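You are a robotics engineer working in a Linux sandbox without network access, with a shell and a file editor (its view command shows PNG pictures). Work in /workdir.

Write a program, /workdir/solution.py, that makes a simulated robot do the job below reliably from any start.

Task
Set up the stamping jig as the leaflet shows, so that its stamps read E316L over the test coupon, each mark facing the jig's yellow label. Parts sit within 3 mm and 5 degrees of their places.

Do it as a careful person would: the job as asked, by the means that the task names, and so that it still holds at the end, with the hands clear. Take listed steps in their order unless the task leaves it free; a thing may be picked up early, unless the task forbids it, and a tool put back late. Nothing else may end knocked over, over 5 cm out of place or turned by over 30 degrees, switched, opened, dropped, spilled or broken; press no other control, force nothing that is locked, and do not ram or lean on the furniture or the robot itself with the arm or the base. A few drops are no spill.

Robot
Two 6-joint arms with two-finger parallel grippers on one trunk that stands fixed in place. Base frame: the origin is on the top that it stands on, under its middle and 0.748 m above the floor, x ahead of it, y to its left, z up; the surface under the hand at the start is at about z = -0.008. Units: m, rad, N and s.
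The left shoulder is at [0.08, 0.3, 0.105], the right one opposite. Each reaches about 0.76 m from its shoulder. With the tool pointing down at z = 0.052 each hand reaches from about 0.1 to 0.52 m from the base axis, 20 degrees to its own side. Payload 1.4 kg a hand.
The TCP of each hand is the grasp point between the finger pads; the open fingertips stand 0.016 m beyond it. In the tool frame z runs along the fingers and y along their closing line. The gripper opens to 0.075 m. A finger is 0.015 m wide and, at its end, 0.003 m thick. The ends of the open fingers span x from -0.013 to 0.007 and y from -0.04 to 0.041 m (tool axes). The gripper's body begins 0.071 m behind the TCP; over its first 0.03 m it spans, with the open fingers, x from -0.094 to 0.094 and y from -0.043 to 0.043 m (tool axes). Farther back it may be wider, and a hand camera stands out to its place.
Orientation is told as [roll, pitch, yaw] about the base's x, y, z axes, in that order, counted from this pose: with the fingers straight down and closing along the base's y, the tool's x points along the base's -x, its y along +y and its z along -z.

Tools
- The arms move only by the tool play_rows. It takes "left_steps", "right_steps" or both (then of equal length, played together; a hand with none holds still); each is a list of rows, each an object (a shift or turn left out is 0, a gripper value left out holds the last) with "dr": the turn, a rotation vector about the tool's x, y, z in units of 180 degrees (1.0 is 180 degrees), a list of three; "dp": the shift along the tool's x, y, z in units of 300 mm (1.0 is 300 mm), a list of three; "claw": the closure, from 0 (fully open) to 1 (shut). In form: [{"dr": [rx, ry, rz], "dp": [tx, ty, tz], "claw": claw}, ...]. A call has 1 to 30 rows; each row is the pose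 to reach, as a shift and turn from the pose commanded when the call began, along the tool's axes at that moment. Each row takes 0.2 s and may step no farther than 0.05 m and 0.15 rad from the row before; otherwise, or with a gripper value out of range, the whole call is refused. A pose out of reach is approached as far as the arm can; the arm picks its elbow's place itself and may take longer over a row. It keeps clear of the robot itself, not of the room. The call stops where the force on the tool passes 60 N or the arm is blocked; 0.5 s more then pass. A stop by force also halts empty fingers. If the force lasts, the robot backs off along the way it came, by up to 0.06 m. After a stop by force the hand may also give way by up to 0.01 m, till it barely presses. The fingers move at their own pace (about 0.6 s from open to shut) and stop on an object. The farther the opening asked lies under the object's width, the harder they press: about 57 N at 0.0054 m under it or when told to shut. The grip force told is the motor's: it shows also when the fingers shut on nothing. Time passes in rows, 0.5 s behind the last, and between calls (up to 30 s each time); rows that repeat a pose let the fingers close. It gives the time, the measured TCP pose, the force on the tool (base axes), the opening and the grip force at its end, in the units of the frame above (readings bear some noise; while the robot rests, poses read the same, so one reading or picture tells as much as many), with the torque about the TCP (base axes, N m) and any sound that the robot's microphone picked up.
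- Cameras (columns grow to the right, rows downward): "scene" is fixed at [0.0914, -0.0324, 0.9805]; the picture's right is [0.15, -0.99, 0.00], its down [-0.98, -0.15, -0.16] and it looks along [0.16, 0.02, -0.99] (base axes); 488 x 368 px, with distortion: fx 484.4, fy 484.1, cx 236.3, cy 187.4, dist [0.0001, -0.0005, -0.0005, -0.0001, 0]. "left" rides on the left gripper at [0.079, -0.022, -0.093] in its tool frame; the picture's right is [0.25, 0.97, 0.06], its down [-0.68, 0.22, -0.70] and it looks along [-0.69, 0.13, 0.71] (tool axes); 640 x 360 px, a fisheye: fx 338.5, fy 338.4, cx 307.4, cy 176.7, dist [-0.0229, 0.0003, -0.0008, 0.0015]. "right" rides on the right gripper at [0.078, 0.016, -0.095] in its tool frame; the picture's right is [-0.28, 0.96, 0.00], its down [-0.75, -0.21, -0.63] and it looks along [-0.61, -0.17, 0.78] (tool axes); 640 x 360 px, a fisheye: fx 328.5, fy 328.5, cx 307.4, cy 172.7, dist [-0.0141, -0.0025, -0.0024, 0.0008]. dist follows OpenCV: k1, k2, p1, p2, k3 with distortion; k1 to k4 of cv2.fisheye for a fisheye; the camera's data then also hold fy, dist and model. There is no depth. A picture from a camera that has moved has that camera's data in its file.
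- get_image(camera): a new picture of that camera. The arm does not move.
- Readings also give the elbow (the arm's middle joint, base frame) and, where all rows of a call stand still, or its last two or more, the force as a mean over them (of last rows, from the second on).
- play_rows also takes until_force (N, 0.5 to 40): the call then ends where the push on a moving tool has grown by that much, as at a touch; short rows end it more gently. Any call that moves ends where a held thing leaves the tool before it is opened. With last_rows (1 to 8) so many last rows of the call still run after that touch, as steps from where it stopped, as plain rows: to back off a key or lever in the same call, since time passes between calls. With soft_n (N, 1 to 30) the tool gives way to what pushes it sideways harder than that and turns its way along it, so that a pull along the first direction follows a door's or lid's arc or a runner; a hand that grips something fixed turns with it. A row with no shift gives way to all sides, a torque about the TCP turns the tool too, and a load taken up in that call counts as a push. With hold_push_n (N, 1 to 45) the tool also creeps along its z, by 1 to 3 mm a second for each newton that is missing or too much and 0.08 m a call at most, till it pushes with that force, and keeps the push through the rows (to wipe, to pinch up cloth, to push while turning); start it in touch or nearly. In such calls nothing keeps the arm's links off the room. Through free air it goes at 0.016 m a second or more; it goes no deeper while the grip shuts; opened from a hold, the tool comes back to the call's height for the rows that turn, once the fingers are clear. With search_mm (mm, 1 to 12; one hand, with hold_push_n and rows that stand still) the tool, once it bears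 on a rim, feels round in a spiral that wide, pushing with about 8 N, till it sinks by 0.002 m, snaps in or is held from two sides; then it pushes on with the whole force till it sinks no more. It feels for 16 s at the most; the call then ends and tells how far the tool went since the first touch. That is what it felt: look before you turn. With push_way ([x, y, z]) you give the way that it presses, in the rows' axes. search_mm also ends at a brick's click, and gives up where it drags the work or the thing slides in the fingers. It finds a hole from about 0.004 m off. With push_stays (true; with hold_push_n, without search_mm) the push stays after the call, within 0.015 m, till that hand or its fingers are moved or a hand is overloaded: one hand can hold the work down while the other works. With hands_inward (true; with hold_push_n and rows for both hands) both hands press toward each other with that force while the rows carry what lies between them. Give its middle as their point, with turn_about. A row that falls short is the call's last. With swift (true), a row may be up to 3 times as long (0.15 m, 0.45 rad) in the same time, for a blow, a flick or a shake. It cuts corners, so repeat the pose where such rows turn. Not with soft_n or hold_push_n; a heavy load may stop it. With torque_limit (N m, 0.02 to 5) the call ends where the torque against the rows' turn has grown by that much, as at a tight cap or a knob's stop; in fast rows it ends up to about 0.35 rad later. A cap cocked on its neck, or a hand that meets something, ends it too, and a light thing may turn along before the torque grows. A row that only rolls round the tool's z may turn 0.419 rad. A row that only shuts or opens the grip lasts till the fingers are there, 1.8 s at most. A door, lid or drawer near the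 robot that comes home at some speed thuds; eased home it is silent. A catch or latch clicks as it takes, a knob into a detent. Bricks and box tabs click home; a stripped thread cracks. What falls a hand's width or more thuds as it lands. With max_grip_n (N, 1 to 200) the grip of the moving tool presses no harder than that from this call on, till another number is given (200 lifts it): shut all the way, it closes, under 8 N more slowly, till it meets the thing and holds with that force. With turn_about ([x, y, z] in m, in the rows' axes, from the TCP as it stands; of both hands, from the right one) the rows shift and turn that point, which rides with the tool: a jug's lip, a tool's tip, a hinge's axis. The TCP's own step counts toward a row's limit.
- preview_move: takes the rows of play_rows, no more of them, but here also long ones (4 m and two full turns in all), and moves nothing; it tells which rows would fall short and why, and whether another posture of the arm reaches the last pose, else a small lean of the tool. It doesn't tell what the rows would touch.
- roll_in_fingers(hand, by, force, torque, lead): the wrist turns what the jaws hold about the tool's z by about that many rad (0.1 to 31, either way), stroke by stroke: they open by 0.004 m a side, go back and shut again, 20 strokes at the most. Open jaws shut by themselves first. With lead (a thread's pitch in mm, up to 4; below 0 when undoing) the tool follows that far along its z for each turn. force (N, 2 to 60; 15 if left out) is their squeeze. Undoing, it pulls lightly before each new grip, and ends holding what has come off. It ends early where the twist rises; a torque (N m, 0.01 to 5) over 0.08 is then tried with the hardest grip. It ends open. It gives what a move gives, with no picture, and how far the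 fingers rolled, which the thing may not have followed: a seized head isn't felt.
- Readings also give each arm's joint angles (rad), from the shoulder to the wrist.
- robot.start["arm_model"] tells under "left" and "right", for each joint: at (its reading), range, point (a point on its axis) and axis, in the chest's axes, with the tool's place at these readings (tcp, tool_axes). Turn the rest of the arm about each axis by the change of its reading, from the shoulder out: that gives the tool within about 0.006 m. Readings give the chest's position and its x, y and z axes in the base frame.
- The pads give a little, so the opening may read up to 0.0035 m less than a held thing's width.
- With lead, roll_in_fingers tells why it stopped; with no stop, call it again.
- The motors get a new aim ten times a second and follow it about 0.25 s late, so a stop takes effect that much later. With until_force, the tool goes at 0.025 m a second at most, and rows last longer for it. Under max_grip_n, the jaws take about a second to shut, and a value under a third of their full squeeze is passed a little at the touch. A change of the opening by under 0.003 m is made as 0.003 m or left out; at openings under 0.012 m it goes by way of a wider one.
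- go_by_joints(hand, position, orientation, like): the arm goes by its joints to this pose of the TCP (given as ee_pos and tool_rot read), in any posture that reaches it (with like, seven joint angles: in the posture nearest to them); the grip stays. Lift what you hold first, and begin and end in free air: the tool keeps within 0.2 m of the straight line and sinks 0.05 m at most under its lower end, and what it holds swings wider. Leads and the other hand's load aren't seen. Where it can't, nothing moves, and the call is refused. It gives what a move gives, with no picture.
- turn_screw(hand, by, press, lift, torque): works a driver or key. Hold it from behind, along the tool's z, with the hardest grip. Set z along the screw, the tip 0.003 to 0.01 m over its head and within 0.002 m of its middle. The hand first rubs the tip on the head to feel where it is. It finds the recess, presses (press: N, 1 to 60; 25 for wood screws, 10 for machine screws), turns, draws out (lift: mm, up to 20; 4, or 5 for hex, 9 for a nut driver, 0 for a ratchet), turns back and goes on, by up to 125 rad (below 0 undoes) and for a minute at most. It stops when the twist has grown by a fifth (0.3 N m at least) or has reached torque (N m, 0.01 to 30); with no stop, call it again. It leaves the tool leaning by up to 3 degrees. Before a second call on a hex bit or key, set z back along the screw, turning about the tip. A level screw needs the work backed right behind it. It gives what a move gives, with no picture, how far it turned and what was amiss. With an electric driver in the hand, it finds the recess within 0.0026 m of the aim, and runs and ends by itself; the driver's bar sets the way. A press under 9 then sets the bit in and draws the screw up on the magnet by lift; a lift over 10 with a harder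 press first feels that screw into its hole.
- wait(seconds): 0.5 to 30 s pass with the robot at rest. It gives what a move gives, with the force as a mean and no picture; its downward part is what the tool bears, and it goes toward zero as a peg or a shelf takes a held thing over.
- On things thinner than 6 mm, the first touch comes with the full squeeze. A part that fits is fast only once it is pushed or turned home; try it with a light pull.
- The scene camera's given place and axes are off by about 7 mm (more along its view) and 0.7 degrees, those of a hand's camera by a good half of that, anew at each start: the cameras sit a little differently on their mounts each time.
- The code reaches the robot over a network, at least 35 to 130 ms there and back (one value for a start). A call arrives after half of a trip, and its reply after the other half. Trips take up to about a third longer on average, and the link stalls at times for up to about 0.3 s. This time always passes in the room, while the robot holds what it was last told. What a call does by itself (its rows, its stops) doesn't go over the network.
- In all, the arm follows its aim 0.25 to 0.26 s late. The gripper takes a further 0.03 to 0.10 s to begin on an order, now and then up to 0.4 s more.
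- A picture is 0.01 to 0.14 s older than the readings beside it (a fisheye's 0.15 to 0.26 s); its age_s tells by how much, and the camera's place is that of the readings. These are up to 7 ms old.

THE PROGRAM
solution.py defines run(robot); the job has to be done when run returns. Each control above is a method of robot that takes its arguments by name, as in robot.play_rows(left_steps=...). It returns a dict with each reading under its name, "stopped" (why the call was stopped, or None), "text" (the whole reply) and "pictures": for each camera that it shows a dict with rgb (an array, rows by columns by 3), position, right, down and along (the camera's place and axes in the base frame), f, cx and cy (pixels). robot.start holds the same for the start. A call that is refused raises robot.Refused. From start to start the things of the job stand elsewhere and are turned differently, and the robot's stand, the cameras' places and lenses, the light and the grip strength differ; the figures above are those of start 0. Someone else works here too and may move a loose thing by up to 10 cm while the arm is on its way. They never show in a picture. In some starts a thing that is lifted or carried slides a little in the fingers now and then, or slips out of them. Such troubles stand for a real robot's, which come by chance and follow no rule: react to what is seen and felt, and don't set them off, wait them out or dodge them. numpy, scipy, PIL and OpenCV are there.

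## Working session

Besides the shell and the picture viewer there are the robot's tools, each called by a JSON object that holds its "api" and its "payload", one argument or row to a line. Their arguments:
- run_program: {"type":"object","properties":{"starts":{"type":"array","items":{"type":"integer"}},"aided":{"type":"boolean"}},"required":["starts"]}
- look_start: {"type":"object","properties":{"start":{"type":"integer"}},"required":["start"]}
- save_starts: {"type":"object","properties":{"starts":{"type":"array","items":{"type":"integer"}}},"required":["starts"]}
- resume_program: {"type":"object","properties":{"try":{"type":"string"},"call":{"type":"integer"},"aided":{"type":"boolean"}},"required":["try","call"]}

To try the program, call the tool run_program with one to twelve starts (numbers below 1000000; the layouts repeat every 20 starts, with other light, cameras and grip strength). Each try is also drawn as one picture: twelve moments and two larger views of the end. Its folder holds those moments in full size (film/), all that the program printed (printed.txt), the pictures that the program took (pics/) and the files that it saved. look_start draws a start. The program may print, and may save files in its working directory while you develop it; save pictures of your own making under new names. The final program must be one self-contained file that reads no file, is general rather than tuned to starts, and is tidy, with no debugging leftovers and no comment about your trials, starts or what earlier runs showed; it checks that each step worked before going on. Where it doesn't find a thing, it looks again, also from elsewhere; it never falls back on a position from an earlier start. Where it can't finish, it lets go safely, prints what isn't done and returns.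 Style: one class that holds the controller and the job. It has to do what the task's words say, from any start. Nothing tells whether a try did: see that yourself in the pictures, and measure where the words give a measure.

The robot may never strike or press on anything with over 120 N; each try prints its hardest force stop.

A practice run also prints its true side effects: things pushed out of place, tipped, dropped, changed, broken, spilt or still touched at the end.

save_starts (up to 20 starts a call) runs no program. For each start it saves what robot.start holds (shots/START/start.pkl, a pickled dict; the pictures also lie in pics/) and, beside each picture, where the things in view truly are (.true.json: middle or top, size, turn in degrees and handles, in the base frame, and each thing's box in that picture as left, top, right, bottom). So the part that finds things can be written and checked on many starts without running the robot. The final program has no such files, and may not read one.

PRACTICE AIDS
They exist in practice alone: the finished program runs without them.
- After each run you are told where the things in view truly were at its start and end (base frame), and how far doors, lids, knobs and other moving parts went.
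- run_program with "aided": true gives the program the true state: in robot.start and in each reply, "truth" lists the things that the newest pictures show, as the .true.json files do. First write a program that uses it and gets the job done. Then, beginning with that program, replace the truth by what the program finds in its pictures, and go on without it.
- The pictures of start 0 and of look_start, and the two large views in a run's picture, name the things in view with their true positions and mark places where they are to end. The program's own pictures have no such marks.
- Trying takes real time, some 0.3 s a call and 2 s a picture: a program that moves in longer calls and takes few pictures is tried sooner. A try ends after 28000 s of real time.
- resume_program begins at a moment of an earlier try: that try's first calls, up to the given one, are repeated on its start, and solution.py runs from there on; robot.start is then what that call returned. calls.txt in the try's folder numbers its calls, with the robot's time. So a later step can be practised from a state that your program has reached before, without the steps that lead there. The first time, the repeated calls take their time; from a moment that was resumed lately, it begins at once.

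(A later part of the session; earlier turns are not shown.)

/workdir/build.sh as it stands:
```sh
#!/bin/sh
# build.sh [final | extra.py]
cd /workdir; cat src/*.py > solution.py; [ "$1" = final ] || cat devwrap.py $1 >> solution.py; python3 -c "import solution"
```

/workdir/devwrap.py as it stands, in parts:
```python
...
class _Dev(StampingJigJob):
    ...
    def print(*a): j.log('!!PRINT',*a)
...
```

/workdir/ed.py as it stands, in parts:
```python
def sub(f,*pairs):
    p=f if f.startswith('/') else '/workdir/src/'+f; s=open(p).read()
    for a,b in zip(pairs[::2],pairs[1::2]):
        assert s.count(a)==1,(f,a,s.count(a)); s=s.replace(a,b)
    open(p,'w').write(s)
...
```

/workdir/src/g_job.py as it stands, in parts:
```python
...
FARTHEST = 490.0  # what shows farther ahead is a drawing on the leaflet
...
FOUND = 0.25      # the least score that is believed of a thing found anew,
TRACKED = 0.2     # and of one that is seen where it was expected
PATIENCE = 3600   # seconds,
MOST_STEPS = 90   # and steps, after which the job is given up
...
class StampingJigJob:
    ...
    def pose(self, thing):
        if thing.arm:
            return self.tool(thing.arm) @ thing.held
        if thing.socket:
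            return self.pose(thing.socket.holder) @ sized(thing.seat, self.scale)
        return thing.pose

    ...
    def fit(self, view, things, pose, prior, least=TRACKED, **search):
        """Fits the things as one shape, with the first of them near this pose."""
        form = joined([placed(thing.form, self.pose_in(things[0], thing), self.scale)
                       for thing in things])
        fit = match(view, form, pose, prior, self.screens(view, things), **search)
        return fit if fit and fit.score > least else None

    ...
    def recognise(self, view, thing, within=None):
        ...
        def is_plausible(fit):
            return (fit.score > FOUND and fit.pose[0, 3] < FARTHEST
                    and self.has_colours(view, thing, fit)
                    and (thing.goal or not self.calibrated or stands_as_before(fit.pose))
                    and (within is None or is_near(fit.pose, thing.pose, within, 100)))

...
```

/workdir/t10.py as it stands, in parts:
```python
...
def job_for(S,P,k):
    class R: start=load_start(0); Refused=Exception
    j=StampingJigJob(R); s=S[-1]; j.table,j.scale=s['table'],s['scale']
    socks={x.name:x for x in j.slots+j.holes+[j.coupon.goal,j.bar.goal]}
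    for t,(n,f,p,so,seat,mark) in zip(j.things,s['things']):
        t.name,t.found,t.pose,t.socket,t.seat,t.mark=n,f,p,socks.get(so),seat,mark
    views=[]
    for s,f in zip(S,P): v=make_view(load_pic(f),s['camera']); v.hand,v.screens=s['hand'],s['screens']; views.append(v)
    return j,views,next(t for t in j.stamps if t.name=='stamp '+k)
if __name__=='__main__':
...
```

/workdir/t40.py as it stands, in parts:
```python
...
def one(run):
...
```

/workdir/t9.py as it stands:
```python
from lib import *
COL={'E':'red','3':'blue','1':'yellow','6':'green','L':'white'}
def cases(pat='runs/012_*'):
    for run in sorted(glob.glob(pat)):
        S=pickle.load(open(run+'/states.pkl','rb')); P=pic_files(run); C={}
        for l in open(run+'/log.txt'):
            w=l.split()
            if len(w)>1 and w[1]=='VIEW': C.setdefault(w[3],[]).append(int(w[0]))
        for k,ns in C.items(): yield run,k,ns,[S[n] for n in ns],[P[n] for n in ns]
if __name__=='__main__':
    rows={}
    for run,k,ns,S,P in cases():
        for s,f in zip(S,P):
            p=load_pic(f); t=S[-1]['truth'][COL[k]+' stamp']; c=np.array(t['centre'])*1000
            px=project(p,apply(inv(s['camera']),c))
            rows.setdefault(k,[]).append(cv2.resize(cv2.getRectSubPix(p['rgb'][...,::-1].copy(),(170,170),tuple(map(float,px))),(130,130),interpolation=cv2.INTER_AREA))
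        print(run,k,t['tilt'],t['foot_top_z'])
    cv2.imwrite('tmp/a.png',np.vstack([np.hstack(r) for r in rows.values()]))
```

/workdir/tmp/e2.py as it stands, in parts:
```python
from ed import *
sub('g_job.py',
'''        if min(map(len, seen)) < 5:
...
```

```bash
cd /workdir && md5sum solution.py && sed -n 26,34p t40.py | cat -A | cut -c1-200; python3 - <<'E'
from t40 import *
r=one('runs/033_start102'); print(type(r)); 
for x in r or []: print(x[:3],np.round(x[3],2))
E
```

```text
afb8d766827bdd192872b543b35c6512  solution.py
        later=[n for n in high if n>pick+60 and (S[n]['camera'][0,3]+S[n]['camera'][0,2]*250)>330][::3][:5]$
    for n in first+later:$
        j,(v,),_=job_for([S[n]],[P[n]],'E'); j.calibrated=True; c=j.coupon; c.pose=None; c.socket=None; c.found=False$
        f=j.recognise(v,c); x=f and feats(j,v,f)$
        if x: out.append((run[5:],n,norm((f.pose-true)[:2,3])<(40 if '033' in run else 15) and n in first,x))$
    return out$
if __name__=='__main__':$
    R=sum(Pool(2).map(one,['runs/033_start102']+sorted(sum([glob.glob(f'runs/{a}*') for a in ('025','026','028','031','032')],[])),1),[])$
    pickle.dump(R,open('tmp/coupons.pkl','wb'))$
<class 'list'>
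('033_start102', 153, True) [  0.64 278.42  12.83   0.82   0.02   0.13   1.49   1.72   1.32 125.  ]
('033_start102', 149, True) [  0.63 274.77  15.2    1.4    0.04   0.14   1.68   1.76   1.71 119.  ]
('033_start102', 146, np.False_) [  0.34 469.17  -0.09   5.36   0.3    0.95   1.07   1.96   0.82 125.  ]
('033_start102', 142, np.False_) [  0.55 270.71  36.36   8.48   0.06   0.09   0.74   1.05   1.34  33.  ]
('033_start102', 136, np.False_) [  0.38 427.35  24.95   3.86   0.02   0.07   0.99   1.39   1.74 125.  ]
('033_start102', 121, True) [  0.55 299.42  28.36   2.91   0.02   0.01   1.26   2.26   2.13 125.  ]
('033_start102', 118, True) [  0.62 302.15  28.43   2.38   0.03   0.11   1.95   2.13   1.48 125.  ]
('033_start102', 110, np.False_) [  0.28 470.12  24.5    6.55   0.06   0.29   1.34   1.45   1.55 125.  ]
('033_start102', 107, np.False_) [  0.25 479.34  12.79   5.61   0.05   0.24   0.99   1.38   1.74 104.  ]
('033_start102', 103, np.False_) [  0.45 273.6   41.4    2.63   0.07   0.07   0.73   1.05   1.35  31.  ]
('033_start102', 97, np.False_) [  0.38 427.5   26.38   3.69   0.02   0.08   0.99   1.38   1.75 124.  ]
('033_start102', 79, True) [  0.62 301.23  28.91   2.25   0.03   0.12   1.96   2.14   1.51 125.  ]
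('033_start102', 72, np.False_) [  0.27 470.23  26.1    6.3    0.07   0.36   1.33   1.4    1.5  125.  ]
('033_start102', 69, np.False_) [  0.32 459.93  16.51   5.06   0.24   0.84   1.96   2.78   0.83 125.  ]
('033_start102', 66, True) [  0.61 274.75  15.62   1.27   0.04   0.12   1.68   1.77   1.75 108.  ]
('033_start102', 63, np.False_) [  0.26 472.47  16.82   8.33   0.04   0.17   0.99   1.38   1.75  72.  ]
```

```bash
cd /workdir && grep -c 'PICK test' runs/0{25,26,28,31,32}*/log.txt | head -50; grep -i -m3 'pick' runs/032_start82/log.txt
```

```text
runs/025_start40/log.txt:1
runs/025_start41/log.txt:1
runs/025_start42/log.txt:1
runs/025_start43/log.txt:1
runs/025_start44/log.txt:1
runs/025_start45/log.txt:1
runs/025_start46/log.txt:1
runs/025_start47/log.txt:1
runs/025_start48/log.txt:1
runs/025_start49/log.txt:1
runs/026_start50/log.txt:1
runs/026_start51/log.txt:1
runs/026_start52/log.txt:1
runs/026_start53/log.txt:1
runs/026_start54/log.txt:1
runs/026_start55/log.txt:1
runs/026_start56/log.txt:1
runs/026_start57/log.txt:1
runs/026_start58/log.txt:1
runs/026_start59/log.txt:1
runs/028_start63/log.txt:1
runs/028_start64/log.txt:1
runs/028_start65/log.txt:1
runs/028_start66/log.txt:1
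runs/028_start67/log.txt:1
runs/028_start68/log.txt:1
runs/028_start69/log.txt:1
runs/028_start70/log.txt:1
runs/028_start71/log.txt:1
runs/028_start72/log.txt:1
runs/031_start87/log.txt:1
runs/031_start88/log.txt:1
runs/032_start75/log.txt:1
runs/032_start79/log.txt:1
runs/032_start80/log.txt:1
runs/032_start81/log.txt:1
runs/032_start82/log.txt:1
runs/032_start83/log.txt:1
runs/032_start84/log.txt:1
runs/032_start85/log.txt:1
runs/032_start86/log.txt:1
runs/032_start95/log.txt:1
  79  PICK test coupon
 117  PICK guide bar
 156  PICK stamp 6
```

```bash
cd /workdir && sed -i "s/return j,views,next(t for t in j.stamps if t.name=='stamp '+k)/return j,views,next((t for t in j.stamps if t.name=='stamp '+k),None)/" t10.py && time timeout 560 python3 t40.py 2>&1 | tail -90 | cut -c1-150
```

```text
score x z tilt tintspread brightspread warmlo warmhi bright n
200
[[  0.54 185.47  12.14   0.07   0.     0.     1.1    1.39   1.    65.  ]
 [  0.59 187.11  13.49   0.15   0.01   0.01   1.34   1.43   1.02  98.86]
 [  0.62 209.87  15.76   0.36   0.02   0.07   1.42   1.5    1.12 117.9 ]
 [  0.66 246.96  18.55   1.     0.03   0.19   1.59   1.68   1.5  125.  ]
 [  0.69 304.14  21.8    4.5    0.08   0.31   1.75   1.95   1.81 125.  ]
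 [  0.7  417.46  25.72   7.04   0.13   0.39   1.95   2.13   2.01 125.  ]
 [  0.72 418.46  28.91   8.18   0.17   0.47   2.08   2.26   2.13 125.  ]]
033_start102 146 [  0.34 469.17  -0.09   5.36   0.3    0.95   1.07   1.96   0.82 125.  ]
033_start102 142 [  0.55 270.71  36.36   8.48   0.06   0.09   0.74   1.05   1.34  33.  ]
033_start102 136 [  0.38 427.35  24.95   3.86   0.02   0.07   0.99   1.39   1.74 125.  ]
033_start102 110 [  0.28 470.12  24.5    6.55   0.06   0.29   1.34   1.45   1.55 125.  ]
033_start102 107 [  0.25 479.34  12.79   5.61   0.05   0.24   0.99   1.38   1.74 104.  ]
033_start102 103 [  0.45 273.6   41.4    2.63   0.07   0.07   0.73   1.05   1.35  31.  ]
033_start102 97 [  0.38 427.5   26.38   3.69   0.02   0.08   0.99   1.38   1.75 124.  ]
033_start102 72 [  0.27 470.23  26.1    6.3    0.07   0.36   1.33   1.4    1.5  125.  ]
033_start102 69 [  0.32 459.93  16.51   5.06   0.24   0.84   1.96   2.78   0.83 125.  ]
033_start102 63 [  0.26 472.47  16.82   8.33   0.04   0.17   0.99   1.38   1.75  72.  ]
025_start40 218 [  0.29 441.85  12.44   2.33   0.04   0.19   0.99   1.63   1.91 125.  ]
025_start40 337 [  0.3  467.    14.57   6.16   0.05   0.13   1.09   1.66   1.93  29.  ]
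025_start42 63 [  0.31 471.58  17.67   6.53   0.06   0.02   0.99   1.51   1.55  68.  ]
025_start45 307 [  0.28 461.67  10.36   4.93   0.07   0.11   0.99   1.38   1.39 125.  ]
025_start46 55 [  0.31 478.33  11.58   0.78   0.35   0.95   1.28   1.55   1.73 125.  ]
025_start48 62 [  0.27 474.47   7.74   2.98   0.04   0.43   1.01   1.35   1.79 125.  ]
025_start49 56 [  0.38  63.58   2.8   12.07   0.12   0.15   1.04   1.69   0.76 125.  ]
025_start49 201 [  0.32 342.27  25.13   0.25   0.15   0.72    nan    nan   1.02  22.  ]
025_start49 355 [  0.29 483.66   9.49   1.66   0.03   0.13   1.02   1.59   1.65 125.  ]
026_start54 478 [  0.52 241.68   7.46   2.92   0.03   0.42   1.     1.29   0.93 125.  ]
026_start54 576 [  0.31 486.96  14.96   3.64   0.1    0.26   1.     1.33   1.62 125.  ]
026_start55 57 [  0.42  75.7    9.98  10.28   0.1    0.18   1.05   1.42   0.69 125.  ]
026_start55 304 [  0.36  72.47   9.03  10.76   0.12   0.2    1.04   1.41   0.58 125.  ]
026_start57 133 [  0.29 282.84  23.57   0.65   0.18   0.68    nan   1.26   0.89  95.  ]
026_start57 253 [  0.36 312.89  19.7    5.85   0.06   0.15    nan   1.3    0.69  64.  ]
028_start67 61 [  0.35 464.64  23.28   0.78   0.04   0.1    1.03   1.47   1.52 125.  ]
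028_start67 177 [  0.26 445.02   5.78   7.4    0.07   0.28   1.1    1.38   1.38 125.  ]
028_start70 225 [  0.29 477.85 -16.6   12.66   0.26   0.42   1.05   1.75   1.47 125.  ]
028_start70 281 [  0.37  74.51  -0.2   14.79   0.11   0.18   1.03   1.72   0.63 125.  ]
028_start71 295 [  0.25 449.58  -7.96  10.82   0.04   0.23   0.98   1.51   1.28 125.  ]
031_start87 56 [  0.49 366.46  51.56   2.9    0.03   0.17   1.     1.56   1.66  98.  ]
031_start87 61 [  0.29 430.59  13.71   1.79   0.03   0.25   0.99   1.49   1.51 108.  ]
031_start87 173 [  0.29 417.49  14.39   8.36   0.02   0.12   0.99   1.52   1.53  80.  ]
031_start88 62 [  0.45 444.44  29.34   3.04   0.05   0.02   1.09   1.8    1.93 125.  ]
031_start88 211 [  0.49 371.36  18.54   2.55   0.07   0.5     nan   1.69   0.68  28.  ]
032_start75 63 [  0.4   71.1    9.12   9.77   0.1    0.19   1.04   1.47   0.71 125.  ]
032_start80 152 [  0.35 316.41  21.71   1.47   0.29   0.41    nan    nan   1.07  33.  ]
032_start81 56 [ 0.34 94.95 16.99  2.4   0.12  0.77  1.    1.26  0.88 95.  ]
032_start82 63 [  0.41 441.79   9.19   2.95   0.04   0.19   0.99   1.28   1.73 121.  ]
032_start82 160 [  0.43 440.83   9.82   1.63   0.04   0.27   0.96   1.25   1.26  91.  ]
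032_start82 260 [  0.35 450.88  44.83   2.65   0.02   0.12   1.06   1.55   0.63  28.  ]
032_start82 314 [  0.34 466.32  16.68   0.66   0.02   0.08   1.11   1.29   1.63 125.  ]
032_start83 57 [  0.36 474.27  27.09   4.61   0.02   0.03   1.01   1.43   2.08 125.  ]
032_start83 182 [  0.36 480.72  38.49   7.01   0.63   0.26    nan   0.64   0.94  18.  ]
032_start85 72 [  0.31 476.59  30.2    9.35   0.08   0.16   0.98   1.3    1.68 124.  ]
032_start86 55 [  0.36 471.   -52.32   0.61   0.04   0.12   1.31   1.61   1.92 125.  ]
032_start95 263 [  0.35 451.19  12.9    3.36   0.01   0.09   1.01   1.35   1.64 125.  ]
real	2m10.840s
user	4m9.508s
sys	0m3.774s
```

```bash
cd /workdir && PYTHONPATH=. python3 - <<'E'
from ed import *
sub('g_job.py','''TRACKED = 0.2     # and of one that is seen where it was expected
''','''TRACKED = 0.2     # of one that is seen where it was expected,
DISTINCT = 0.46   # and of a coupon near the leaflet, whose drawings resemble it
''','''            return (fit.score > FOUND and fit.pose[0, 3] < FARTHEST
''','''            doubtful = thing is self.coupon and fit.pose[0, 3] > FARTHEST - 90
            return (fit.score > (DISTINCT if doubtful else FOUND) and fit.pose[0, 3] < FARTHEST
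''')
E
diff -r src tmp/src_v10; for s in 103 104 109; do echo == $s; cat runs/033_start$s/printed.txt; wc -l runs/033_start$s/calls.txt; done; sed -n 1,6p runs/033_start103/calls.txt | cut -c1-250; cat pv.py | head -30
```

```text
diff -r src/g_job.py tmp/src_v10/g_job.py
10,11c10
< TRACKED = 0.2     # of one that is seen where it was expected,
< DISTINCT = 0.46   # and of a coupon near the leaflet, whose drawings resemble it
---
> TRACKED = 0.2     # and of one that is seen where it was expected
436,437c435
<             doubtful = thing is self.coupon and fit.pose[0, 3] > FARTHEST - 90
<             return (fit.score > (DISTINCT if doubtful else FOUND) and fit.pose[0, 3] < FARTHEST
---
>             return (fit.score > FOUND and fit.pose[0, 3] < FARTHEST
== 103
Trying again: something is in the way of the right hand.
Trying again: something is in the way of the right hand.
490 runs/033_start103/calls.txt
== 104
Trying again: the guide bar has slipped out of the fingers.
Trying again: something is in the way of the right hand.
529 runs/033_start104/calls.txt
== 109
Trying again: something is in the way of the left hand.
418 runs/033_start109/calls.txt
1 2.2 s play_rows
2 3.0 s go_by_joints
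3 9.5 s play_rows
4 11.7 s play_rows
5 12.5 s go_by_joints
6 19.1 s play_rows
"""pv.py cols width run:call ... : raw pictures (the last picture at or before the call)"""
from lib import *
cols,w=int(sys.argv[1]),int(sys.argv[2]); ims=[]; run=None
for a in sys.argv[3:]:
    if ':' in a: run,a=a.split(':'); P=pic_files(glob.glob('runs/'+run)[0])
    n=max(k for k in P if k<=int(a)); im=cv2.resize(cv2.imread(P[n]),(w,w*9//16),interpolation=cv2.INTER_AREA); cv2.putText(im,f'{run[-7:]}:{n}',(3,14),0,.5,(0,0,255)); ims.append(im)
while len(ims)%cols: ims.append(ims[0]*0)
cv2.imwrite('tmp/a.png',np.vstack([np.hstack(ims[i:i+cols]) for i in range(0,len(ims),cols)]))
```

```bash
cd /workdir && diff -r src tmp/src_v10 | wc -l; python3 - <<'E'
for s in (103,104,109):
    L=[l.split() for l in open(f'runs/033_start{s}/calls.txt')]
    run=[];out=[]
    for l in L:
        if l[3]=='play_rows': run.append(l)
        else:
            if len(run)>=7: out.append(f"{run[0][0]}-{run[-1][0]}({len(run)})->{l[3][:4]}")
            run=[]
    print(s,' '.join(out))
E
```

```text
11
103 341-348(8)->get_ 430-440(11)->get_
104 101-108(8)->get_ 390-397(8)->get_ 399-418(20)->get_ 420-439(20)->get_ 441-460(20)->prev
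109 208-226(19)->get_ 228-243(16)->get_ 245-251(7)->get_ 266-273(8)->prev
```

```bash
cd /workdir && ./build.sh && cat lg.sh ev.sh && grep -n MAXCALLS devwrap.py | head -3
```

```text
#!/bin/sh
# lg.sh run from to [pattern]
awk -v a=$2 -v b=$3 '$1>=a && $1<=b' /workdir/runs/$1/log.txt | grep "${4:-.}" | sed 's/  */ /g; s/\[ /[/g; s/ \]/]/g; s/-0\. /0 /g; s/0\. /0 /g; s/test //; s/guide //; s/stamp //' | cut -c1-150
#!/bin/sh
# ev.sh run [from to]: events only, on few lines
/workdir/lg.sh $1 ${2:-0} ${3:-99999} '!!\|BLOCK\|PICK\|PUT\|HAND_\|LOCATE\|INSPECT\|Error' | grep -v '!!see' | sed 's/!!PRINT Trying again: the/!/; s/LOWER BLOCKED.*/blk/; s/stopped in //; s/; the commanded.*//; s/ has slipped out of the fingers//; s/!!STOP play_rows/STOP/' | cut -c1-110 | tr '\n' '|' | cut -c1-${4:-2600}; echo
6:MAXCALLS=1300
15:                    if outer.n>=MAXCALLS: raise SystemExit('call cap')
```

{"api": "run_program", "payload": {
  "starts": [102,103,104,109],
  "aided": true
}}

```text
start 102: the program ran to its end; ended at 713 s after 345 calls; force stops 0; side effects: none; picture: runs/034_start102/film.png
truly, at the start (base frame, m): stamping jig base middle [0.258, 0.056, 0.026], turned 97.0 degrees; test coupon middle [0.28, 0.265, 0.019], turned 90.0 degrees; guide bar middle [0.358, 0.247, 0.024], turned 94.0 degrees; green stamp middle [0.35, -0.128, 0.038], turned 84.0 degrees; white stamp middle [0.286, -0.078, 0.038], turned 84.0 degrees; blue stamp middle [0.342, -0.216, 0.038], turned 84.0 degrees; yellow stamp middle [0.278, -0.165, 0.038], turned 81.0 degrees; red stamp middle [0.273, -0.209, 0.038], turned 178.0 degrees; guide board middle [0.306, 0.264, 0.004], turned -96.0 degrees; pink stamp middle [0.346, -0.172, 0.038], turned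 -96.0 degrees; stamp block middle [0.314, -0.147, 0.009], turned -96.0 degrees; turntable base middle [0.502, 0.444, 0.038], turned -132.0 degrees; purple stamp middle [0.282, -0.121, 0.038], turned -96.0 degrees; orange stamp middle [0.354, -0.084, 0.038], turned -96.0 degrees; leaflet middle [0.556, 0.012, 0.127], turned -103.0 degrees; blanket middle [0.328, 0.668, 0.016], its own corners [[0.246, 0.664, -0.002], [0.351, 0.603, -0.005], [0.416, 0.576, -0.005], [0.381, 0.758, -0.005]], 18% lying open
truly, at the end (base frame, m): stamping jig base middle [0.258, 0.056, 0.026], turned 97.0 degrees; test coupon middle [0.259, 0.056, 0.027], turned 97.0 degrees; guide bar middle [0.258, 0.057, 0.042], turned 97.0 degrees; green stamp middle [0.256, 0.076, 0.071], turned 96.0 degrees; white stamp middle [0.254, 0.095, 0.071], turned 97.0 degrees; blue stamp middle [0.261, 0.037, 0.071], turned 97.0 degrees; yellow stamp middle [0.258, 0.056, 0.071], turned 96.0 degrees; red stamp middle [0.263, 0.018, 0.071], turned 98.0 degrees; guide board middle [0.306, 0.264, 0.004], turned -96.0 degrees; pink stamp middle [0.346, -0.172, 0.038], turned -96.0 degrees; stamp block middle [0.314, -0.147, 0.009], turned -96.0 degrees; purple stamp middle [0.282, -0.121, 0.038], turned -96.0 degrees; blanket middle [0.328, 0.668, 0.016], its own corners [[0.246, 0.664, -0.002], [0.351, 0.603, -0.005], [0.416, 0.576, -0.005], [0.381, 0.758, -0.005]], 18% lying open; turntable base middle [0.502, 0.444, 0.038], turned -132.0 degrees; orange stamp middle [0.354, -0.084, 0.038], turned -96.0 degrees

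start 103: the program ran to its end; ended at 1012 s after 479 calls; force stops 0; side effects: none; picture: runs/034_start103/film.png
truly, at the start (base frame, m): stamping jig base middle [0.336, 0.101, 0.031], turned -104.0 degrees; test coupon middle [0.255, 0.346, 0.024], turned 83.0 degrees; guide bar middle [0.317, 0.332, 0.029], turned -81.0 degrees; green stamp middle [0.231, -0.028, 0.043], turned 82.0 degrees; white stamp middle [0.218, -0.121, 0.043], turned -5.0 degrees; blue stamp middle [0.211, -0.167, 0.043], turned 172.0 degrees; yellow stamp middle [0.296, -0.084, 0.043], turned 82.0 degrees; red stamp middle [0.283, -0.177, 0.043], turned 83.0 degrees; guide board middle [0.282, 0.334, 0.008], turned -107.0 degrees; pink stamp middle [0.29, -0.131, 0.043], turned -98.0 degrees; turntable base middle [0.507, 0.461, 0.045], turned -145.0 degrees; stamp block middle [0.257, -0.102, 0.013], turned -98.0 degrees; leaflet middle [0.577, 0.091, 0.13], turned -92.0 degrees; orange stamp middle [0.303, -0.038, 0.043], turned -98.0 degrees; purple stamp middle [0.224, -0.074, 0.043], turned -98.0 degrees; blanket middle [0.388, 0.709, 0.019], its own corners [[0.306, 0.716, 0.0], [0.401, 0.642, -0.002], [0.463, 0.607, -0.002], [0.452, 0.791, -0.002]], 18% lying open
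truly, at the end (base frame, m): stamping jig base middle [0.336, 0.101, 0.031], turned -104.0 degrees; test coupon middle [0.336, 0.1, 0.031], turned -104.0 degrees; guide bar middle [0.337, 0.101, 0.048], turned -104.0 degrees; green stamp middle [0.331, 0.081, 0.078], turned -104.0 degrees; white stamp middle [0.327, 0.061, 0.078], turned -103.0 degrees; blue stamp middle [0.341, 0.121, 0.078], turned -104.0 degrees; yellow stamp middle [0.337, 0.101, 0.078], turned -104.0 degrees; red stamp middle [0.346, 0.141, 0.078], turned -103.0 degrees; guide board middle [0.282, 0.334, 0.008], turned -107.0 degrees; pink stamp middle [0.29, -0.131, 0.043], turned -98.0 degrees; stamp block middle [0.257, -0.102, 0.013], turned -98.0 degrees; turntable base middle [0.507, 0.461, 0.045], turned -145.0 degrees; purple stamp middle [0.224, -0.074, 0.043], turned -98.0 degrees; blanket middle [0.388, 0.709, 0.019], its own corners [[0.306, 0.716, 0.0], [0.401, 0.642, -0.002], [0.463, 0.607, -0.002], [0.452, 0.791, -0.002]], 18% lying open; orange stamp middle [0.303, -0.038, 0.043], turned -98.0 degrees

start 104: the program ran to its end; ended at 857 s after 424 calls; force stops 0; side effects: none; picture: runs/034_start104/film.png
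truly, at the start (base frame, m): stamping jig base middle [0.295, -0.013, 0.024], turned 4.0 degrees; test coupon middle [0.258, 0.242, 0.019], turned 100.0 degrees; guide bar middle [0.328, 0.244, 0.024], turned -75.0 degrees; green stamp middle [0.304, -0.258, 0.035], turned 101.0 degrees; white stamp middle [0.37, -0.245, 0.035], turned -167.0 degrees; blue stamp middle [0.279, -0.131, 0.035], turned 101.0 degrees; yellow stamp middle [0.296, -0.216, 0.035], turned 101.0 degrees; red stamp middle [0.353, -0.161, 0.035], turned 101.0 degrees; pink stamp middle [0.361, -0.203, 0.035], turned -79.0 degrees; guide board middle [0.295, 0.247, 0.004], turned -82.0 degrees; stamp block middle [0.324, -0.188, 0.008], turned -79.0 degrees; purple stamp middle [0.287, -0.174, 0.035], turned -79.0 degrees; orange stamp middle [0.345, -0.118, 0.035], turned -79.0 degrees; turntable base middle [0.497, 0.478, 0.036], turned -44.0 degrees; leaflet middle [0.61, -0.033, 0.126], turned -82.0 degrees; blanket middle [0.286, 0.633, 0.015], its own corners [[0.205, 0.622, -0.004], [0.314, 0.57, -0.006], [0.381, 0.549, -0.006], [0.332, 0.727, -0.006]], 18% lying open
truly, at the end (base frame, m): stamping jig base middle [0.295, -0.013, 0.024], turned 4.0 degrees; test coupon middle [0.295, -0.013, 0.025], turned -176.0 degrees; guide bar middle [0.295, -0.012, 0.04], turned 5.0 degrees; green stamp middle [0.314, -0.011, 0.068], turned 5.0 degrees; white stamp middle [0.333, -0.009, 0.068], turned 3.0 degrees; blue stamp middle [0.276, -0.014, 0.068], turned 5.0 degrees; yellow stamp middle [0.295, -0.012, 0.068], turned 6.0 degrees; red stamp middle [0.257, -0.015, 0.068], turned 6.0 degrees; guide board middle [0.295, 0.247, 0.004], turned -82.0 degrees; purple stamp middle [0.287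, -0.174, 0.035], turned -79.0 degrees; pink stamp middle [0.361, -0.203, 0.035], turned -79.0 degrees; stamp block middle [0.324, -0.188, 0.008], turned -79.0 degrees; blanket middle [0.286, 0.633, 0.015], its own corners [[0.205, 0.622, -0.004], [0.314, 0.57, -0.006], [0.381, 0.549, -0.006], [0.332, 0.727, -0.006]], 18% lying open; orange stamp middle [0.345, -0.118, 0.035], turned -79.0 degrees; turntable base middle [0.497, 0.478, 0.036], turned -44.0 degrees

start 109: the program ran to its end; ended at 1120 s after 572 calls; force stops 0; side effects: none; picture: runs/034_start109/film.png
truly, at the start (base frame, m): stamping jig base middle [0.295, 0.017, 0.025], turned 169.0 degrees; test coupon middle [0.212, 0.181, 0.019], turned 80.0 degrees; guide bar middle [0.279, 0.155, 0.023], turned 83.0 degrees; green stamp middle [0.335, -0.157, 0.036], turned 83.0 degrees; white stamp middle [0.274, -0.106, 0.036], turned -100.0 degrees; blue stamp middle [0.257, -0.234, 0.036], turned 83.0 degrees; yellow stamp middle [0.263, -0.191, 0.036], turned 79.0 degrees; red stamp middle [0.324, -0.243, 0.036], turned -11.0 degrees; pink stamp middle [0.329, -0.2, 0.036], turned -97.0 degrees; stamp block middle [0.299, -0.174, 0.009], turned -97.0 degrees; orange stamp middle [0.34, -0.114, 0.036], turned -97.0 degrees; purple stamp middle [0.268, -0.149, 0.036], turned -97.0 degrees; turntable base middle [0.491, 0.458, 0.039], turned -61.0 degrees; guide board middle [0.251, 0.174, 0.004], turned -100.0 degrees; leaflet middle [0.566, 0.048, 0.127], turned -84.0 degrees; blanket middle [0.282, 0.638, 0.016], its own corners [[0.2, 0.63, -0.003], [0.307, 0.573, -0.005], [0.373, 0.549, -0.005], [0.332, 0.729, -0.005]], 18% lying open
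truly, at the end (base frame, m): stamping jig base middle [0.295, 0.017, 0.025], turned 169.0 degrees; test coupon middle [0.296, 0.018, 0.026], turned 169.0 degrees; guide bar middle [0.295, 0.017, 0.041], turned -11.0 degrees; green stamp middle [0.276, 0.021, 0.069], turned 169.0 degrees; white stamp middle [0.258, 0.025, 0.069], turned 169.0 degrees; blue stamp middle [0.314, 0.013, 0.069], turned 169.0 degrees; yellow stamp middle [0.295, 0.017, 0.069], turned 169.0 degrees; red stamp middle [0.333, 0.01, 0.069], turned 171.0 degrees; pink stamp middle [0.329, -0.2, 0.036], turned -97.0 degrees; guide board middle [0.251, 0.174, 0.004], turned -100.0 degrees; stamp block middle [0.299, -0.174, 0.009], turned -97.0 degrees; purple stamp middle [0.268, -0.149, 0.036], turned -97.0 degrees; blanket middle [0.282, 0.638, 0.016], its own corners [[0.2, 0.63, -0.003], [0.307, 0.573, -0.005], [0.373, 0.549, -0.005], [0.332, 0.729, -0.005]], 18% lying open; turntable base middle [0.491, 0.458, 0.039], turned -61.0 degrees; orange stamp middle [0.34, -0.114, 0.036], turned -97.0 degrees
```

```bash
cd /workdir; for s in 102 103 104 109; do echo == $s; ./ev.sh 034_start$s; done
```

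```text
== 102
 6 LOCATE jig| 39 LOCATE block| 57 LOCATE bar| 66 LOCATE coupon| 77 PICK coupon| 92 PUT coupon pocket| 113 PICK bar| 129 PUT bar pins| 147 PICK 6| 162 PUT 6 hole 3| 179 PICK L| 199 PUT L hole 4| 226 PICK E| 240 PUT E hole 0| 261 PICK 1| 277 PUT 1 hole 2| 299 PICK 3| 314 PUT 3 hole 1| 331 INSPECT|

== 103
 6 LOCATE jig| 38 LOCATE block| 56 LOCATE bar| 65 LOCATE coupon| 72 PICK coupon| 85 PUT coupon pocket| 100 blk| 115 PICK bar| 128 PUT bar pins| 150 PICK E| 167 PUT E hole 4| 185 PICK 1| 200 PUT 1 slot 2| 222 PICK 1| 238 PUT 1 hole 2| 260 PICK 3| 275 PUT 3 hole 1| 288 !!PRINT Trying again: something is in the way of the right hand.| 289 PUT 3 hole 1| 300 !!PRINT Trying again: something is in the way of the right hand.| 301 PUT 3 slot 2| 329 PICK 3| 350 PUT 3 hole 1| 367 PICK E| 381 PUT E hole 0| 397 PICK 6| 415 PUT 6 hole 3| 433 PICK L| 451 PUT L hole 4| 468 INSPECT|

== 104
 6 LOCATE jig| 41 LOCATE block| 59 LOCATE bar| 68 LOCATE coupon| 75 PICK coupon| 92 PUT coupon pocket| 115 PICK bar| 134 PUT bar pins| 163 PICK 6| 179 PUT 6 hole 3| 199 PICK L| 214 PUT L hole 4| 241 !!PRINT Trying again: something is in the way of the right hand.| 242 PUT L slot 4| 265 PICK L| 281 PUT L hole 4| 302 PICK 1| 319 PUT 1 hole 2| 338 PICK 3| 354 PUT 3 hole 1| 375 PICK E| 393 PUT E hole 0| 413 INSPECT|

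== 109
 6 LOCATE jig| 38 LOCATE block| 56 LOCATE bar| 65 LOCATE coupon| 72 PICK coupon| 87 PUT coupon pocket| 109 PICK bar| 126 STOP row 7 (left hand): the held thing left the tool| 126 ! bar.| 126 LOCATE bar| 136 PICK bar| 152 PUT bar pins| 173 PICK 6| 187 PUT 6 hole 3| 205 PICK L| 221 PUT L hole 4| 255 !!PRINT Trying again: something is in the way of the left hand.| 256 PUT L hole 4| 284 !!PRINT Trying again: something is in the way of the left hand.| 285 PUT L hole 1| 312 !!PRINT Trying again: something is in the way of the left hand.| 313 PUT L hole 1| 341 !!PRINT Trying again: something is in the way of the left hand.| 342 PUT L hole 0| 375 !!PRINT Trying again: something is in the way of the left hand.| 376 PUT L hole 0| 397 PICK L| 415 PUT L hole 4| 436 PICK 1| 460 PUT 1 hole 2| 493 PICK 3| 507 PUT 3 hole 1| 527 PICK E| 542 PUT E hole 0| 558 INSPECT|
```

```bash
cd /workdir && cat devwrap.py | cut -c1-220 | head -90; ./lg.sh 034_start109 221 256 | tail -45
```

```text
# ======== practice logging (not part of the final program)
import pickle as _pk, time as _tm, traceback as _tb, builtins as _b
np.set_printoptions(suppress=True, linewidth=220, precision=1)
MAXCALLS=1300
class _Dev(StampingJigJob):
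    def __init__(s, robot):
        s.f=open('log.txt','w'); s.n=0; s.depth=0; s.fits=[]; s.nv=None; s.t0=_tm.process_time(); s.truth={}; s.scores=[]; s.quiet=False; s.states={}; s.plays=[]
        outer=s
        class P:
            start=robot.start; Refused=robot.Refused
            def __getattr__(p,k):
                def call(**kw):
                    if outer.n>=MAXCALLS: raise SystemExit('call cap')
                    try: r=_hook(outer,robot,k,kw)
                    except robot.Refused as e: outer.log('!!REFUSED',k,e); raise
                    outer.n+=1
                    if r.get('stopped') or 'as far as' in r['text']: outer.log('!!STOP',k,(r['stopped'] or r['text'][r['text'].find('as far as'):].split('\n')[0]).replace('\n',' | ')[:200])
                    for l in r['text'].split('\n'):
                        if 'sound' in l or 'heard' in l: outer.log('!!SOUND',l)
                    for t in r.get('truth') or []: outer.truth[t['name']]=t
                    if 'clock' in r: outer.last=r
                    return r
                return call
        super().__init__(P())
    def log(s,*a): _b.print(f'{s.n:4d}'+' '*(1+s.depth),*a,file=s.f,flush=True)
    def take_picture(s,c):
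        p=super().take_picture(c); s.nv=f'{s.n:03d}_{c}'; p['id']=s.nv; return p
    def take_view(s,arm):
        v=super().take_view(arm); s.states[s.n]=dict(camera=v.camera,screens=v.screens,hand=v.hand,table=s.table,scale=s.scale,truth=dict(s.truth),
            things=[(t.name,s.root(t).found,s.pose(t) if s.root(t).pose is not None else None,t.socket and t.socket.name,t.seat,t.mark) for t in s.things]); return v
    def fit(s,view,things,pose,prior,least=TRACKED,**k):
        f=super().fit(view,things,pose,prior,-9,**k)
        s.scores.append(round(float(f.score),2) if f else None)
        if f: s.fits.append((view.picture['id'],things[0].name,[(t.name,s.pose_in(things[0],t)) for t in things],s.scale,f.seen,f.score,inv(view.camera)@pose,s.screens(view,things).astype('f4'),view.camera))
        if k.get('tries')==6: s.log('other hand',f and (round(float(f.score),2),s.d(pose,f.pose),np.percentile(top_face(view,f.seen,s.scale)[7:-7,7:-7].mean(2),(5,90))))
        return f if f and f.score>least else None
    def d(s,a,b):
        e=untwist(inv(a)@b); return np.r_[e[:3],e[3:]/DEG]
    def see_loose(s,view,thing,*a,**k):
        b=thing.pose; s.scores=[]; s.quiet=True
        try: super().see_loose(view,thing,*a,**k)
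        finally: s.quiet=False; s.log('see' if thing.found else '!!see',thing.name,s.scores[0],s.scores[1:] and max(x or 0 for x in s.scores[1:]) or '',s.d(b,thing.pose))
    def see_seated(s,view,thing,maybe_high=False):
        s.scores=[]; r=super().see_seated(view,thing,maybe_high)
        if 'from' not in thing.name: s.log('seat' if r else '?seat',thing.name,*s.scores,s.d(thing.socket.seat,thing.seat),'CHECK' if maybe_high else '')
        return r
    def see_load(s,view,arm,**k):
        p=arm.load; b=p.held; s.scores=[]; r=super().see_load(view,arm,**k); s.log('load' if r else '?load',s.scores,s.d(np.eye(4),p.held@inv(b)),'foot',(p.held-b)[:3,3],'open',round(arm.opening,1)); return r
    def recognise(s,view,thing,**k):
        if s.quiet: return super().recognise(view,thing,**k)
        s.scores=[]; f=super().recognise(view,thing,**k); s.log('recognise',thing.name,s.scores,f and s.d(np.eye(4),f.pose)); return f
    def settle(s,arm,goal,carried,tol):
        n=s.n; b=s.d(goal,s.tool(arm)@carried); r=super().settle(arm,goal,carried,tol); s.log('settle',r,s.n-n,b,'->',s.d(goal,s.tool(arm)@carried),'droop',(arm.droop*1000).round(),(arm.friction*1000).round()); return r
    def insert(s,part,socket): s.sock=socket; return super().insert(part,socket)
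    def lower(s,arm,h):
        if h==20: return super().lower(arm,h)
        p=arm.load; g=s.seat_pose(s.sock); b=s.d(g,s.pose(p)); super().lower(arm,h); e=s.d(g,s.pose(p))
        s.log('LOWER','in' if e[2]<.4*s.sock.depth else 'BLOCKED',p.name,b,'->',e,'F',s.last[arm.hand+'_contact_force'][2])
    def turn_in_row(s,st):
        s.quiet=True
        try: return super().turn_in_row(st)
        finally: s.quiet=False
    def fit_fallen(s,views,st,pose,dev):
        f=super().fit_fallen(views,st,pose,dev)
        if len(views)==1: s.log('fallen',dev[0],round(float(f.merit),2),s.d(pose,f.pose))
        return f
    cands=[]
    def recognise_stamp(s,views,st,place):
        f=super().recognise_stamp(views,st,place)
        f and s.log('RECOGNISED',st.name,place,round(float(f.colours),2),round(float(f.merit),2),apply(f.pose,UP*40*s.scale),f.pose[:3,2]*10,f.pose[2,1].round(2)); return f
    def plan_rescue(s,st):
        m=super().plan_rescue(st); s.quiet or s.log('rescue',m and (m.arm.hand,round(float(m.cost),1),m.grasp[2])); return m
    def plan_meeting(s,*a):
        m=super().plan_meeting(*a); s.log('meeting',m and (round(float(m.merit),2),m.grasp[2],m.pose[:3,3])); return m
    def plan(s,part,**a):
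        t=_tm.process_time(); m=super().plan(part,**a)
        if not s.quiet: s.log('plan',part.name,m and (m.arm.hand,round(float(m.cost),1),m.socket.name,int(m.quarter),'tilt',round(math.asin(m.grasp[2,0])/DEG),'k',round(yaw_of(m.grasp@DOWN)/QUARTER)),round(_tm.process_ti
        return m
    def survey(s,arm,*a):
        r=super().survey(arm,*a); s.log('calib',round(s.table,1),round(s.scale,3),arm.offsets/DEG); return r
    def finish_log(s):
        for t in s.stamps:
            if t.mark is not None: e=t.evidence/max(t.evidence.max(),1e-9); s.log(t.name,t.socket and t.socket.name,(e[t.mark]*100).round(),round(np.delete(e,t.mark,0).max(),2))
        s.log('cpu',round(_tm.process_time()-s.t0)); _pk.dump(s.fits,open('fits.pkl','wb')); _pk.dump(s.states,open('states.pkl','wb'))
def _wrap(name):
    def m(s,*a,**k):
        s.log(name.upper(),*[x.name for x in a if hasattr(x,'name')]); s.depth+=1
        try: return getattr(StampingJigJob,name)(s,*a,**k)
 221 PUT L hole 4
 225 see jig 0.33 0.36 [-0.6 -2.5 1.1 1. 1.1 0.5]
 225 seat bar 0.45 [0 0.2 0.1 0 0 0.1] 
 225 other hand (0.3, array([-0.4, 1.1, -5.1, 1.2, 0.4, 0.2]), array([9. , 57.7]))
 225 load [0.26, 0.3] [0 0 -0.2 0 -0.3 -0.1] foot [-0.3 0 -0.1] open 10.8
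 228 see jig 0.37 0.37 [-1.9 1.3 1.4 -0.3 0.1 -0.1]
 228 seat bar 0.41 [0 0.1 0.2 0.1 0 -0.] 
 228 other hand (0.27, array([-1. , 4.3, -6.3, 4.3, 0.9, -0.1]), array([11.1, 54.7]))
 228 load [0.25, 0.27] [0.1 0 0 -0.1 0.1 -0.] foot [0.2 0.1 -0.] open 10.8
 249 settle None 20 [1.1 1. 4.2 0.2 0.2 -0.2] -> [-1. 1. 3.5 -1. -0.7 0.5] droop [-1. 12. 1. -8. 3. -4.] [5. 15. 9. 5. 9. 8.]
 250 see jig 0.36 [0.8 -0.1 -2.3 -0.2 0.1 0.]
 250 seat bar 0.39 [0 0.2 0.2 0.1 0 -0.] 
 250 other hand (0.27, array([0.3, -0.2, 0.1, 0.1, -0.1, -0.1]), array([26.3, 99.4]))
 250 load [0.27, 0.27] [0.1 -0.1 0 0.1 0 0.] foot [0.1 -0.2 -0.] open 10.8
 255 !!PRINT Trying again: something is in the way of the left hand.
 255 plan L ('left', 5.3, 'hole 4', 0, 'tilt', -15, 'k', 1) 0.0
 256 PUT L hole 4
```

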